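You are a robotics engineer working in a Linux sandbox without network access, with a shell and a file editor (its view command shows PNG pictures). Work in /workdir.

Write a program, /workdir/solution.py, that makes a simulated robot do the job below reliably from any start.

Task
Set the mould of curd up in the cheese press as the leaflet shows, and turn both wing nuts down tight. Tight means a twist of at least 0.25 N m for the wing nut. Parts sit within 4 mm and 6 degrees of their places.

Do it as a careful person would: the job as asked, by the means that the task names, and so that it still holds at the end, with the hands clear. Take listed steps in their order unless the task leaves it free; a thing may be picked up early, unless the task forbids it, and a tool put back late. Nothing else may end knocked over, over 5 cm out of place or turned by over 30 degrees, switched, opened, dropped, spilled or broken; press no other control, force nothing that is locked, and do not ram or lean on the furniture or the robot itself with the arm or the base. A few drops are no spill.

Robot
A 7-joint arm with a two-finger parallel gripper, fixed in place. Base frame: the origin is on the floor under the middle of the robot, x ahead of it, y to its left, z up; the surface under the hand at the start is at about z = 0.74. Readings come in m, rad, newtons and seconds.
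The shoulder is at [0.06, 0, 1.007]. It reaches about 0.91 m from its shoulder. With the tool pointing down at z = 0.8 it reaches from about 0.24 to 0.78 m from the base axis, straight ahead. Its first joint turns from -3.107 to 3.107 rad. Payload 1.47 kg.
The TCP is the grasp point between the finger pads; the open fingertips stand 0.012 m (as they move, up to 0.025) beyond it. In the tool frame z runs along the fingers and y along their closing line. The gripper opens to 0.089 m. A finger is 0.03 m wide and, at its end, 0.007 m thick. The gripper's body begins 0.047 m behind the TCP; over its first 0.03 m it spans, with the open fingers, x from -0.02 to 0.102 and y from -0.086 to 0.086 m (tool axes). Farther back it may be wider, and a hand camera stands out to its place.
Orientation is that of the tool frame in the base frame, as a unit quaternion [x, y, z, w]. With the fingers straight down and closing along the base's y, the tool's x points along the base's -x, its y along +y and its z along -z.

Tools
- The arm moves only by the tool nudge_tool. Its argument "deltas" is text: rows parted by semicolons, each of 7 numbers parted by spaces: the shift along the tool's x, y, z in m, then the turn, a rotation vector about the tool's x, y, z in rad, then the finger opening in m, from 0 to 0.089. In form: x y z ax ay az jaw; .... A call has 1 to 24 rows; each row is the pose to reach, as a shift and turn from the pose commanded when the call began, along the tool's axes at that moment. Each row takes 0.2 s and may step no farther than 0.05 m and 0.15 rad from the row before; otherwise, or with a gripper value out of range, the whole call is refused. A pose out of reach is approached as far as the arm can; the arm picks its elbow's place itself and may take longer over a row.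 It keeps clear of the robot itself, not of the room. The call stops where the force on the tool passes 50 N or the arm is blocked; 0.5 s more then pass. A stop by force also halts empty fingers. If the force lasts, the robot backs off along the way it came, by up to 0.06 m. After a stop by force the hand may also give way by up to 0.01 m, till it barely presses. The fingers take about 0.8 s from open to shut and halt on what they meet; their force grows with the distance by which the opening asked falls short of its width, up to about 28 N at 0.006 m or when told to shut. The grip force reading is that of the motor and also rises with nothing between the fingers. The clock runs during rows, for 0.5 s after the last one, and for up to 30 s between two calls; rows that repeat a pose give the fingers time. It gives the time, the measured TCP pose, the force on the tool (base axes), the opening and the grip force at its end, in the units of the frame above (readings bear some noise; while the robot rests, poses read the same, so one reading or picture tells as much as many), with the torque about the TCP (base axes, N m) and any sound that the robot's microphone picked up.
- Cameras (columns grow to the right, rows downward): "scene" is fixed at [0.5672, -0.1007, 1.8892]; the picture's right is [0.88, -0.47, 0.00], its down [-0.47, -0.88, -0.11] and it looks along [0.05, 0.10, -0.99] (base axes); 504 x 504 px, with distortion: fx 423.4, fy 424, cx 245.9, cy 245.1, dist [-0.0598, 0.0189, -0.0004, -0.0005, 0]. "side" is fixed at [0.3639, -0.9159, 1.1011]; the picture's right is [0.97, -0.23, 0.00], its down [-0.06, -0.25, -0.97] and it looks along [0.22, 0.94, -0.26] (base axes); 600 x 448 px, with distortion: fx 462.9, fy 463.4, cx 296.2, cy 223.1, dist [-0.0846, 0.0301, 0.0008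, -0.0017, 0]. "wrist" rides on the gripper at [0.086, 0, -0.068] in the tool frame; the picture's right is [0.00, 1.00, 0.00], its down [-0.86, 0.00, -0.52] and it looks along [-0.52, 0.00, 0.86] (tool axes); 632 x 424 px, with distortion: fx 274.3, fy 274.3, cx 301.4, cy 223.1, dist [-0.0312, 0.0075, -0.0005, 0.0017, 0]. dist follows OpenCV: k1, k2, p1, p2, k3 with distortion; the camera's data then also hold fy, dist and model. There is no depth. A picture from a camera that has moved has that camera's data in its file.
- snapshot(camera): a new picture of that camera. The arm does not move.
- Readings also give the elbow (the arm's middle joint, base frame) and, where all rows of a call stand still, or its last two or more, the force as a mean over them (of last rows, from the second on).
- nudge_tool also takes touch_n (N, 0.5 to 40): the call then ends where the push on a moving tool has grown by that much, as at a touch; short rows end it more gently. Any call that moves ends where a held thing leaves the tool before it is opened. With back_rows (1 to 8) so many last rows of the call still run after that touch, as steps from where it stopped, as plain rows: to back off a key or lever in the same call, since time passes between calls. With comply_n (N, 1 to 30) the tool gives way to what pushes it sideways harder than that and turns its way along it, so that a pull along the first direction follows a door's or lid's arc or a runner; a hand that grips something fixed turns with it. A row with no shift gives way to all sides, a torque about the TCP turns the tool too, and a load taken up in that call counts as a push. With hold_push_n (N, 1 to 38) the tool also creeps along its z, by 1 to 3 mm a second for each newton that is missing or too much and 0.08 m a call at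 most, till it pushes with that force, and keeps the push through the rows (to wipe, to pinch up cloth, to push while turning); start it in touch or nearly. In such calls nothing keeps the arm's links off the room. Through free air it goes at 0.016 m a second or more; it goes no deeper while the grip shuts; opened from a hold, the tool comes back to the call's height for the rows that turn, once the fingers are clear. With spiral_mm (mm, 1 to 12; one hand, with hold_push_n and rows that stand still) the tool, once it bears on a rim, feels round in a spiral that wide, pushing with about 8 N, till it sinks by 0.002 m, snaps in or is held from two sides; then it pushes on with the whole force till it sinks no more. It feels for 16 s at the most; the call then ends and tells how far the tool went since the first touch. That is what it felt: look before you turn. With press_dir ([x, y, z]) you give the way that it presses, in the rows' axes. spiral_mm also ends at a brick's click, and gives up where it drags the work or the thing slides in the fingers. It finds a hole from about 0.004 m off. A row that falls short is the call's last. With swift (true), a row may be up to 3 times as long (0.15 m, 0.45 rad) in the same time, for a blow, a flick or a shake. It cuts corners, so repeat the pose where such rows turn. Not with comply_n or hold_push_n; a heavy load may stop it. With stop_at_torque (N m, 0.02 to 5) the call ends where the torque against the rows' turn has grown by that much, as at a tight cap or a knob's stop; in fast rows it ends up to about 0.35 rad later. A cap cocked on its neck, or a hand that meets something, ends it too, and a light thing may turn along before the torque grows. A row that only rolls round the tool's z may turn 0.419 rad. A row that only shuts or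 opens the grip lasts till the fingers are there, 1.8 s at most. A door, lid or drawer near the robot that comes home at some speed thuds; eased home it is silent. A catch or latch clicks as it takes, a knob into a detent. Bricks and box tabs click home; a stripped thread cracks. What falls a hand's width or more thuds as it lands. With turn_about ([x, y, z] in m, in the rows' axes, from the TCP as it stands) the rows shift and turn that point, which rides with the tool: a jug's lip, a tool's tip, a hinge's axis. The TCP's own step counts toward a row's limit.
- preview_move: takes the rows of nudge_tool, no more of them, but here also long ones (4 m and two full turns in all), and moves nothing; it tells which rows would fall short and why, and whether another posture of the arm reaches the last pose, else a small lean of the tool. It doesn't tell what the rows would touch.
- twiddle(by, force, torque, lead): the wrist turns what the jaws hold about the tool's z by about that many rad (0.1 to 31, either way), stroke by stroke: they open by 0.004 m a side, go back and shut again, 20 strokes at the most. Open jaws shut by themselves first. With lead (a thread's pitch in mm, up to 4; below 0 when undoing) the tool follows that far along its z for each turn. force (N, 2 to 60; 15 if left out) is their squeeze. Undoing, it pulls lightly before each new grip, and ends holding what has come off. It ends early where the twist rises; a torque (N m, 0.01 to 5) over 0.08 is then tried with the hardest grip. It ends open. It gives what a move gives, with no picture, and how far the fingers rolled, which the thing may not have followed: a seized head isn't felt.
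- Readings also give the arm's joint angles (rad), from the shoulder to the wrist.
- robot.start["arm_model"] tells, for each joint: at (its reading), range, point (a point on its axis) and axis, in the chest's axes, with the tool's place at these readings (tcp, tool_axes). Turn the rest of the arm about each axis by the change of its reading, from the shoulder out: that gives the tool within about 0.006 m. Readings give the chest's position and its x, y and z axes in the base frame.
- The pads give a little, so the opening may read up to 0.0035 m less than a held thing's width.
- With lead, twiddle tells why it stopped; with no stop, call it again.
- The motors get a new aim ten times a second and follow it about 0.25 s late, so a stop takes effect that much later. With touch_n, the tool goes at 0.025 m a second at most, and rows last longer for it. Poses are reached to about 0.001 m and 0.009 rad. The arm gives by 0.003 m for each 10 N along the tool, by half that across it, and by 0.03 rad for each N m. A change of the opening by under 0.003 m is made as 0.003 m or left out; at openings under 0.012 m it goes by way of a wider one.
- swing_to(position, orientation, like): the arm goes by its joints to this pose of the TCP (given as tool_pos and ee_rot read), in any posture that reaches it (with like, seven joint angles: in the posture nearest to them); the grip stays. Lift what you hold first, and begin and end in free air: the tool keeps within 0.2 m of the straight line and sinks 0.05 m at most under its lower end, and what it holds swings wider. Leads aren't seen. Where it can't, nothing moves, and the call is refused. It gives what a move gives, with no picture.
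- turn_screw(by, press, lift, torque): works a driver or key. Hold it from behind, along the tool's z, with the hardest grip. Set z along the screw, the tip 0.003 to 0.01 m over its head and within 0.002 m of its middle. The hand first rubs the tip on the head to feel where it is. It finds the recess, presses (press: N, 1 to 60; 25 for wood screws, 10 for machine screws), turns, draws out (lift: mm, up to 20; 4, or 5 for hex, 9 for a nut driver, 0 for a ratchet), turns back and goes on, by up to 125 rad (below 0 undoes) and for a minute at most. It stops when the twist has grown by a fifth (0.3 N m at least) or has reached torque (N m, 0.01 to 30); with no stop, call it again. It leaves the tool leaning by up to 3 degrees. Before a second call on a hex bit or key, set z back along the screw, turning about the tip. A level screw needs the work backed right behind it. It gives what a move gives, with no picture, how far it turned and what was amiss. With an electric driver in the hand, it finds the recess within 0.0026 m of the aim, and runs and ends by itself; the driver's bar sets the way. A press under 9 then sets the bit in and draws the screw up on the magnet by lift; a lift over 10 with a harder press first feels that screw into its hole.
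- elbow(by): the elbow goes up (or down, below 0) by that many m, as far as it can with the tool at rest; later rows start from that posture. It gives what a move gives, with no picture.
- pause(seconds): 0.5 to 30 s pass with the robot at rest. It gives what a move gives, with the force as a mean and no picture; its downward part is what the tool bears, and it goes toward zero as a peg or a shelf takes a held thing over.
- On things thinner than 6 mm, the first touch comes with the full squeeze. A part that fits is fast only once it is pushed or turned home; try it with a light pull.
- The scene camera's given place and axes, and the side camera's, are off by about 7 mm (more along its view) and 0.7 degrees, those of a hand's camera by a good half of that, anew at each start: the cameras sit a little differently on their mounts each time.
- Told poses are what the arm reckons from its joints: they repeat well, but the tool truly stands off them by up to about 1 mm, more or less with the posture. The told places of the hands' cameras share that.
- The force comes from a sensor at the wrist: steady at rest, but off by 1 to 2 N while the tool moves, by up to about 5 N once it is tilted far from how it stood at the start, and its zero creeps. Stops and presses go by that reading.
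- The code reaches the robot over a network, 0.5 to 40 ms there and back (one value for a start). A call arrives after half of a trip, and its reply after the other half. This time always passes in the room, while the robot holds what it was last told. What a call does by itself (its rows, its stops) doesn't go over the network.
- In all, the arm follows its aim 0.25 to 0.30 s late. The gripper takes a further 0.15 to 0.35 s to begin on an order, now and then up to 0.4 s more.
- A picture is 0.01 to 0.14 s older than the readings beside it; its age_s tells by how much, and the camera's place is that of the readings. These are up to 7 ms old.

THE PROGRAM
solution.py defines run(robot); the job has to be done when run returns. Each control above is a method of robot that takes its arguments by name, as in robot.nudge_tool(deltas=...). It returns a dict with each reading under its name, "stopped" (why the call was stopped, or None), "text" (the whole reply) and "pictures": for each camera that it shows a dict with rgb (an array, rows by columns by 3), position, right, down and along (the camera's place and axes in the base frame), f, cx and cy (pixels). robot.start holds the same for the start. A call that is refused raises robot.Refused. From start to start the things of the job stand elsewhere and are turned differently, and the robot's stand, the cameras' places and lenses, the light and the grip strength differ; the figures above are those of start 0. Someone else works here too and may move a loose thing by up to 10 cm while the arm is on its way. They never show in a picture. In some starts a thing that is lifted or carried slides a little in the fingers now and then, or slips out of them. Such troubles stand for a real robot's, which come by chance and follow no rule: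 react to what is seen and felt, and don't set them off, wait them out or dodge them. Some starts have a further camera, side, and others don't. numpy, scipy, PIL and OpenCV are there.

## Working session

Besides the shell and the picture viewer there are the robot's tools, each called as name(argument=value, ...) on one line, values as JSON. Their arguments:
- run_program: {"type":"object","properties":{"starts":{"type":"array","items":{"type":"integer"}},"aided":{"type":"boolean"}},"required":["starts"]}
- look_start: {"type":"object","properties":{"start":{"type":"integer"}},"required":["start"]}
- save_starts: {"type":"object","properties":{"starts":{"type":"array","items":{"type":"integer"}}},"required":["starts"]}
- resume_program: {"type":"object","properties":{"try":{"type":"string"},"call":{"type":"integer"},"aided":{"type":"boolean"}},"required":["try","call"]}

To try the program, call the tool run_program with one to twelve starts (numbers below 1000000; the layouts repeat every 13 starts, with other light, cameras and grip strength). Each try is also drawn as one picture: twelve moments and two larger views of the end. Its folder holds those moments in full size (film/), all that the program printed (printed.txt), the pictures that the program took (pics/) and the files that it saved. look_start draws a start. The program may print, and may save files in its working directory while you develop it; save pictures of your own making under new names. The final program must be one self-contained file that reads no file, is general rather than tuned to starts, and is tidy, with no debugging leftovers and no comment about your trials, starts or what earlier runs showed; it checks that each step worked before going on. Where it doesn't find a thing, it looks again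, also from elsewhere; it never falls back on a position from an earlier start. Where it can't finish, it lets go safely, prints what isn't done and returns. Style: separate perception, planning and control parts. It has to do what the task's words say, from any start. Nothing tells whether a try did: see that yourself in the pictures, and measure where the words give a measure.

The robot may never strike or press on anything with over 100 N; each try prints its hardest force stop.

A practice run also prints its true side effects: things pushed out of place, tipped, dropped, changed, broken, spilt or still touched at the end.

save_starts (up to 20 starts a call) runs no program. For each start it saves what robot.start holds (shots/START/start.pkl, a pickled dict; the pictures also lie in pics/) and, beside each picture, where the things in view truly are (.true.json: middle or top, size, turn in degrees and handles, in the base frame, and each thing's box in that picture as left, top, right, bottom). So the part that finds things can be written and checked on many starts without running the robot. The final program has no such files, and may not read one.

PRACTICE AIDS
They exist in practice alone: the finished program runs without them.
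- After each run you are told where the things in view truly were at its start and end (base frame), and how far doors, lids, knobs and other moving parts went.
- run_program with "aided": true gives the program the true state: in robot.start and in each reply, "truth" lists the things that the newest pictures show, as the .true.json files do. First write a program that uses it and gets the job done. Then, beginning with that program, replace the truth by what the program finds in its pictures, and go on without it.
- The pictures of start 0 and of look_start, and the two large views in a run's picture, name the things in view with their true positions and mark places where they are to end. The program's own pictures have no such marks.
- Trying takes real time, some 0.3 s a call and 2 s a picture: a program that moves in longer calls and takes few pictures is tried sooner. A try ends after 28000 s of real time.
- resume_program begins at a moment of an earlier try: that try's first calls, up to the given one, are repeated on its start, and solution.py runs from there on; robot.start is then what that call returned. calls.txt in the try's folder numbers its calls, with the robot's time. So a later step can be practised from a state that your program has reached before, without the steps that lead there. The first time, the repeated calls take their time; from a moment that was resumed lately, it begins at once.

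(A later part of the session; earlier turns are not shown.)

View /workdir/view/a.png

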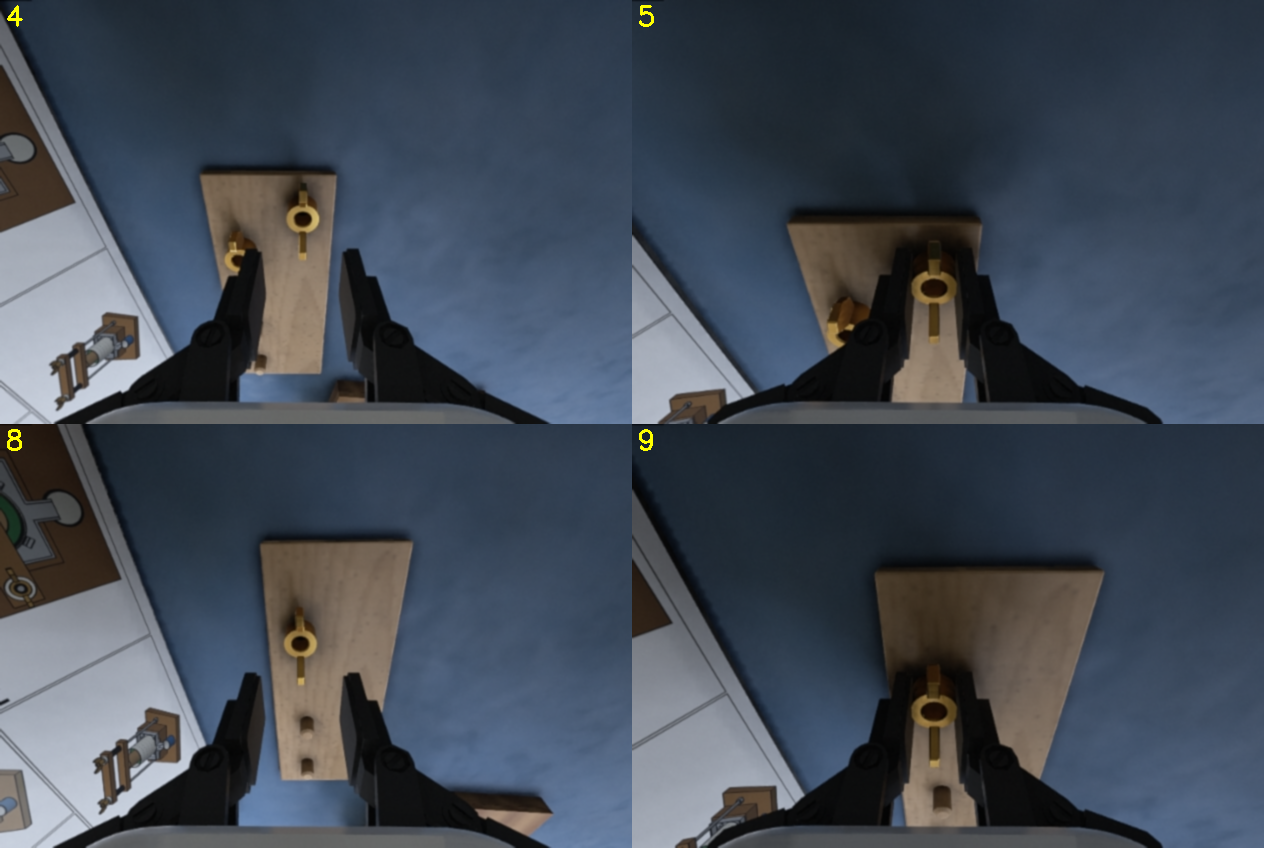

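```bash
cd /workdir/runs; grep 'STROKE\|TRUTH' 011_start5/log.txt | cut -c1-200 | tail -22; sed -n '/=====/,$p' 008_start5/log.txt | grep 'confirm\|in_hand\|press \|=====' | cut -c1-120
```

```text
[326] STROKE (-0.082, 0) z 992.3 turned 3.14 e [ 0.3  0.7 -0. ] M 0.05 F [-3.3 -1.1  0.6] [ 0.1 -2.3  0.2] None
[329] TRUTH [('ower', 0.856, 0), (' bar', 0.906, 0), ('ring', 0.934, 0), ('sher', 0.974, 0), (' bar', 0.962, 0), ('ring', 0.934, 0), ('sher', 0.974, 0), (' nut', 0.761, 0), (' nut', 0.992, 0)]
[349] STROKE touch -1.6959705617336507 [-1.2 -0.9 -0.2]
[350] STROKE first -2.9022540491366877 [-1.1  1.5  2.8]
[355] STROKE (0.082, 0) z 996.5 turned 3.14 e [ 0.4 -0.2  0.4] M 0.03 F [-0.3 -0.1  0. ] [-0.1 -0.1  0. ] None
[359] STROKE (0.082, 0) z 995.7 turned 3.14 e [ 0.5 -0.9  0.1] M 0.03 F [-0.2 -0.2  0.1] [-0.7  2.  -0.1] None
[363] STROKE (0.082, 0) z 995.0 turned 3.14 e [ 0.2 -0.6  0.2] M -0.01 F [ 0.  -0.1 -0.2] [-0.1  0.3 -0.1] None
[367] STROKE (0.082, 0) z 994.2 turned 3.14 e [ 0.  -0.7  0.2] M -0.01 F [ 0.   0.  -0.1] [ 0.1  2.4 -0.1] None
[371] STROKE (0.082, 0) z 993.5 turned 3.14 e [ 0.5 -0.4  0.5] M -0.02 F [-0.3 -0.2  0.2] [-0.3 -0.1  0.2] None
[375] STROKE (0.082, 0) z 992.7 turned 3.14 e [ 0.5 -0.2  0. ] M -0.01 F [ 0.  -0.2  0. ] [-0.9 -0.3  0.1] None
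[379] STROKE (0.082, 0) z 992.0 turned 3.15 e [ 0.5 -0.5  0.1] M 0.0 F [ 0.  -0.1 -0.1] [-0.3 -0.2 -0.1] None
[382] TRUTH [('ower', 0.856, 0), (' bar', 0.906, 0), ('ring', 0.934, 0), ('sher', 0.974, 0), (' bar', 0.962, 0), ('ring', 0.934, 0), ('sher', 0.974, 0), (' nut', 0.992, 0), (' nut', 0.992, 0)]
[391] STROKE (-0.082, 0) z 991.5 turned 3.14 e [-0.3 -0.2  0.3] M -0.01 F [ 0.3  0.3 -0.1] [ 0.2  0.4 -0.2] None
[395] STROKE (-0.082, 0) z 990.8 turned 3.14 e [ 0.1 -0.5 -0.1] M 0.06 F [0.2 0.1 0. ] [1.  2.7 0. ] None
[398] TRUTH [('ower', 0.856, 0), (' bar', 0.906, 1), ('ring', 0.933, 1), ('sher', 0.973, 0), (' bar', 0.962, 1), ('ring', 0.935, 1), ('sher', 0.975, 1), (' nut', 0.992, 0), (' nut', 0.991, 0)]
[407] STROKE (0.082, 0) z 991.2 turned 3.15 e [ 0.4  0.  -0.2] M 0.05 F [-0.2  0.1 -0.1] [-0.8  2.7  0. ] None
[411] STROKE (0.082, 0) z 990.5 turned 3.13 e [-0.4 -0.4  0.2] M 0.08 F [-0.1  0.   0. ] [-0.8  0.2  0.2] None
[414] TRUTH [('ower', 0.856, 0), (' bar', 0.906, 0), ('ring', 0.934, 0), ('sher', 0.973, 0), (' bar', 0.962, 0), ('ring', 0.934, 0), ('sher', 0.973, 0), (' nut', 0.991, 0), (' nut', 0.991, 0)]
[421] STROKE (-0.082, 0) z 990.1 turned 2.98 e [ 0.  -0.2 -0.1] M 0.2 F [0.1 0.  0. ] [-0.1 -0.1 -0.4] stopped in row 23: the torque grew by the amount a
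[424] TRUTH [('ower', 0.855, 0), (' bar', 0.905, 0), ('ring', 0.933, 0), ('sher', 0.973, 0), (' bar', 0.961, 0), ('ring', 0.934, 0), ('sher', 0.973, 0), (' nut', 0.991, 0), (' nut', 0.99, 0)]
[433] STROKE (0.082, 0) z 990.1 turned 1.68 e [-0.3 -0.6 -0.1] M 0.05 F [ 3.  -0.5 -0.1] [1.7 0.2 0.2] stopped in row 13: the torque grew by the amount a
[436] TRUTH [('ower', 0.855, 0), (' bar', 0.905, 0), ('ring', 0.933, 0), ('sher', 0.973, 0), (' bar', 0.961, 0), ('ring', 0.933, 0), ('sher', 0.973, 0), (' nut', 0.991, 0), (' nut', 0.99, 0)]
[15] ===== whey cup
[19] confirm whey cup True 0.71 d [0. 0. 0.]  err[ 0.4 -0.4 -0.9]
[28] confirm whey cup True 0.68 d [ 0.1 -0.1  0. ]  err[ 0.5 -0.5 -0.9]
[31] in_hand whey cup d [-1.2 -0.   0.4] [-0.  -3.4 -0. ] 0.65  err[ -6.6 191.3 -48.3]
[31] in_hand whey cup d [-0.8  0.  -0.1] [-0.  -2.5 -0. ] 0.6  err[ 0.7 -0.  -0.8]
[31] press True 0.64 d [ 0.4 -0.9  0. ] -0.23  err[ 0.5 -0.3 -0.9] yaw -0.1
[39] press True 0.65 d [-0.2  0.8  0. ] 0.13  err[ 0.3  0.4 -0.9] yaw 0.1
[39] confirm whey cup True 0.81 d [-0.  -0.4  0. ]  err[ 0.7  0.7 -1.1]
[39] ===== whey tray
[42] confirm whey tray True 0.98 d [0. 0. 0.]  err[ 0.5 -0.7 -0.6] yaw 0.4
[44] confirm whey tray True 1.0 d [0. 0. 0.]  err[ 0.6 -0.7 -0.6] yaw 0.4
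[55] confirm whey tray True 0.93 d [ 0.5 -0.3  0. ]  err[ 1.1 -0.  -0.6] yaw -0.4
[58] in_hand whey tray d [-0.2 -0.   0.2] [0. 0. 0.] 0.92  err[-53.  238.  -81.8] yaw 14.6
[58] in_hand whey tray d [ 0.  -0.1  0.5] [-0.   0.4  0. ] 0.93  err[ 1.3  0.2 -0.9] yaw -0.1
[58] press True 1.0 d [ 0.7 -0.2  0. ] 0.08  err[ 1.   0.1 -0.9] yaw 0.1
[66] press True 0.61 d [-0.  0.  0.] -0.03  err[ 0.9  0.2 -0.9] yaw 0.1
[66] confirm whey tray True 0.97 d [-0.2  0.5  0. ]  err[ 1.1 -0.2 -0.3] yaw 0.3
[66] ===== mould
[69] confirm mould True 0.74 d [-0. -0.  0.]  err[ 0.6 -0.6 -0.4]
[78] confirm mould False 0.35 d [0. 0. 0.]  err[ 0.6 -0.6 -0.4]
[82] in_hand mould d [-4.2  0.  -6.2] [-0.  -8.1 -0. ] 0.63  err[ 29.9 370.8 -92.3]
[82] in_hand mould d [-5.2 -0.2 -7.4] [-0.  -9.6 -0. ] 0.65  err[-2.3 -0.3  1. ]
[82] press True 0.85 d [-0.7 -0.6  0. ] -0.07  err[ 0.2 -0.4 -0.9] yaw 0.0
[90] press True 0.59 d [0.1 0.1 0. ] 0.11  err[ 0.3 -0.3 -0.9] yaw 0.2
[90] confirm mould True 0.63 d [0.9 0.5 0. ]  err[ 0.6  0.3 -0.3]
[90] ===== follower
[93] confirm follower True 0.84 d [-0.  0.  0.]  err[ 0.4  0.2 -0.4]
[102] confirm follower True 0.97 d [ 0.5 -0.1  0. ]  err[ 0.9  0.1 -0.4]
[106] in_hand follower d [ 0.2 -0.  -0.3] [ 0.  0. -0.] 0.98  err[-196.   163.2 -153. ]
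[106] in_hand follower d [ 0.3 -0.3 -0.8] [ 0.   0.1 -0. ] 0.75  err[ 0.7  0.  -0. ]
[106] press True 0.55 d [-0.2  0.7  0. ] 0.01  err[ 0.2  0.4 -0.9] yaw 0.2
[115] press True 0.58 d [ 0.  -0.3  0. ] 0.00  err[ 0.2  0.1 -0.9] yaw 0.2
[115] confirm follower True 0.75 d [-0.3  0.5  0. ]  err[ 0.8  0.4 -0.5]
[115] ===== pusher block
[118] confirm pusher block True 0.97 d [0. 0. 0.]  err[ 0.4  0.4 -0.4]
[128] confirm pusher block True 0.92 d [-0.3 -0.2  0. ]  err[ 0.1  0.2 -0.4]
[131] in_hand pusher block d [ 0.1 -0.  -0.3] [ 0.  -0.1  0. ] 0.91  err[-122.9  361.5 -160.1]
[131] in_hand pusher block d [ 0.4 -0.1 -0.1] [ 0.  -0.1  0. ] 0.68  err[1.3 0.4 0.5]
[131] press True 0.72 d [ 0.9 -0.1  0. ] 0.84  err[ 1.1 -0.4 -0.9] yaw 1.0
[136] press True 0.85 d [-0.4  0.2  0. ] -0.52  err[ 0.7  0.  -0.9] yaw 0.5
[136] confirm pusher block True 0.88 d [0.4 0.6 0. ]  err[ 0.7  0.5 -0.3]
[136] ===== press bar
[136] grasp press bar tilt 0 roll -0.6 -> 1.2 room 1.00 1.00 0.1s
[140] confirm press bar True 0.97 d [ 0. -0.  0.]  err[ 0.6 -0.8 -0.4] yaw 0.4
[151] confirm press bar True 0.86 d [-0.1 -0.1  0. ]  err[ 0.5 -0.9 -0.4] yaw 0.5
[155] in_hand press bar d [ 0.1 -0.   0.6] [0.  0.4 0. ] 0.84  err[-96.4 -44.9  -1. ] yaw 28.5
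[155] in_hand press bar d [ 0.4  0.2 -0.2] [-0.   0.1  0.1] 0.71  err[ 1.   0.5 -0. ] yaw -0.0
[155] press True 0.96 d [-0.2  0.2  0. ] -0.46  err[ 0.6  0.5 -0.9] yaw 0.0
[164] press True 0.87 d [-0.4 -0.2  0. ] 0.08  err[ 0.2  0.3 -0.9] yaw 0.1
[164] confirm press bar True 0.71 d [-0.1 -0.   0. ]  err[ 0.6 -0.1 -0.5] yaw -0.0
[164] seated press bar [ -0.1  -0.6 157.9] r[  0.    0.  179.9]
[164] ===== spring
[167] confirm spring True 0.85 d [-0.  0.  0.]  err[ 1.  -0.1 -0.4]
[174] confirm spring True 0.58 d [0.4 0.1 0. ]  err[ 1.4 -1.  -0.4]
[177] in_hand spring d [-1.2  0.1  0.7] [-0.  -0.6 -0.1] 0.59  err[-6.3 54.8 -1.5]
[177] in_hand spring d [-0.8 -0.2  4.2] [-0.   0.9 -0. ] 0.66  err[ 1.3  0.2 -4.4]
[177] press True 0.79 d [ 1.1 -0.   0. ] 0.10  err[ 1.3  0.2 -0.9] yaw 0.2
[186] press True 0.77 d [-0.3 -0.1  0. ] 0.19  err[ 1.  -0.  -0.9] yaw 0.4
[186] confirm spring True 0.67 d [0.9 0.5 0. ]  err[ 1.7  0.5 -0.3]
[186] ===== spring
[189] confirm spring True 0.7 d [0. 0. 0.]  err[ 0.7 -0.1 -0.4]
[197] confirm spring True 0.59 d [-0.3 -0.3  0. ]  err[ 0.5 -0.4 -1.4]
[200] in_hand spring d [ 2.9 -0.3  4.3] [0. 7. 0.] 0.51  err[ 157.2 -123.2 -268.5]
[200] in_hand spring d [ 4.2 -0.4  2.7] [0.  9.1 0.1] 0.55  err[ 1.4  0.2 -2.9]
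[200] press True 0.71 d [-0.6  0.4  0. ] -0.08  err[ 0.4  0.4 -0.9] yaw 0.3
[209] press True 0.79 d [-0.1 -0.8  0. ] -0.22  err[ 0.3 -0.3 -0.9] yaw 0.1
[209] confirm spring True 0.68 d [1.5 1.4 0. ]  err[ 0.9 -0.2 -0.7]
[209] ===== press bar
[209] grasp press bar tilt 0 roll -1.2 -> 1.1 room 1.00 1.00 0.1s
[212] confirm press bar True 0.99 d [0. 0. 0.]  err[ 0.5 -0.4 -0.4] yaw 0.1
[220] confirm press bar True 0.88 d [0.2 0.2 0. ]  err[ 0.7 -0.2 -0.4] yaw -0.0
[224] in_hand press bar d [ 0.  -0.  -0.1] [0. 0. 0.] 0.82  err[  47.7 -255.2 -158.3] yaw 17.0
[224] in_hand press bar d [-0.  -0.1 -0.1] [ 0.  -0.   0.1] 0.77  err[ 0.4 -0.3 -0.1] yaw -0.2
[224] press True 0.97 d [-0.3  0.4  0. ] -0.01  err[-0.   0.2 -0.9] yaw 0.1
[230] press True 0.86 d [0.1 0.3 0. ] -0.03  err[ 0.1  0.4 -0.9] yaw 0.1
[230] confirm press bar True 0.81 d [-0.3  0.2  0. ]  err[ 0.   0.5 -0.6] yaw 0.2
[230] seated press bar [ -0.5  -0.1 213.7] r[  -0.    -0.  -179.9]
[230] ===== washer
[233] confirm washer True 1.0 d [ 0. -0.  0.]  err[ 1.1 -0.1 -0.4]
[244] confirm washer True 0.89 d [-0.8  0.1  0. ]  err[ 0.3  0.  -0.4]
[247] in_hand washer d [-0.7  0.   0.6] [-0.  -1.1 -0. ] 0.89  err[-8.4 59.  -1. ]
[247] in_hand washer d [ 5.8 -0.  -4.5] [  0.  -10.5   0. ] 0.42  err[5.6 2.6 3.9]
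[247] press True 0.72 d [ 0.7 -0.   0. ] 0.24  err[ 0.8  0.3 -0.9] yaw 0.3
[254] press True 0.69 d [-0.2  0.   0. ] 0.06  err[ 0.6  0.3 -0.9] yaw 0.4
[254] confirm washer True 0.89 d [0.6 0.4 0. ]  err[ 0.2  0.1 -0.5]
[254] ===== washer
[256] confirm washer True 0.95 d [-0. -0.  0.]  err[-0.1 -0.8 -0.4]
[264] confirm washer True 0.86 d [-0. -0.  0.]  err[-0.1 -0.8 -0.4]
[267] in_hand washer d [-0.1  0.   0.1] [ 0.  -0.1 -0. ] 0.86  err[ 117.8 -158.8 -264.4]
[267] in_hand washer d [-1.2 -0.4  1.4] [ 0.  -0.7  0. ] 0.58  err[-1.4 -0.3 -1.8]
[267] press True 0.58 d [-0.1 -0.2  0. ] -0.10  err[ 0.5  0.1 -0.9] yaw 0.3
```

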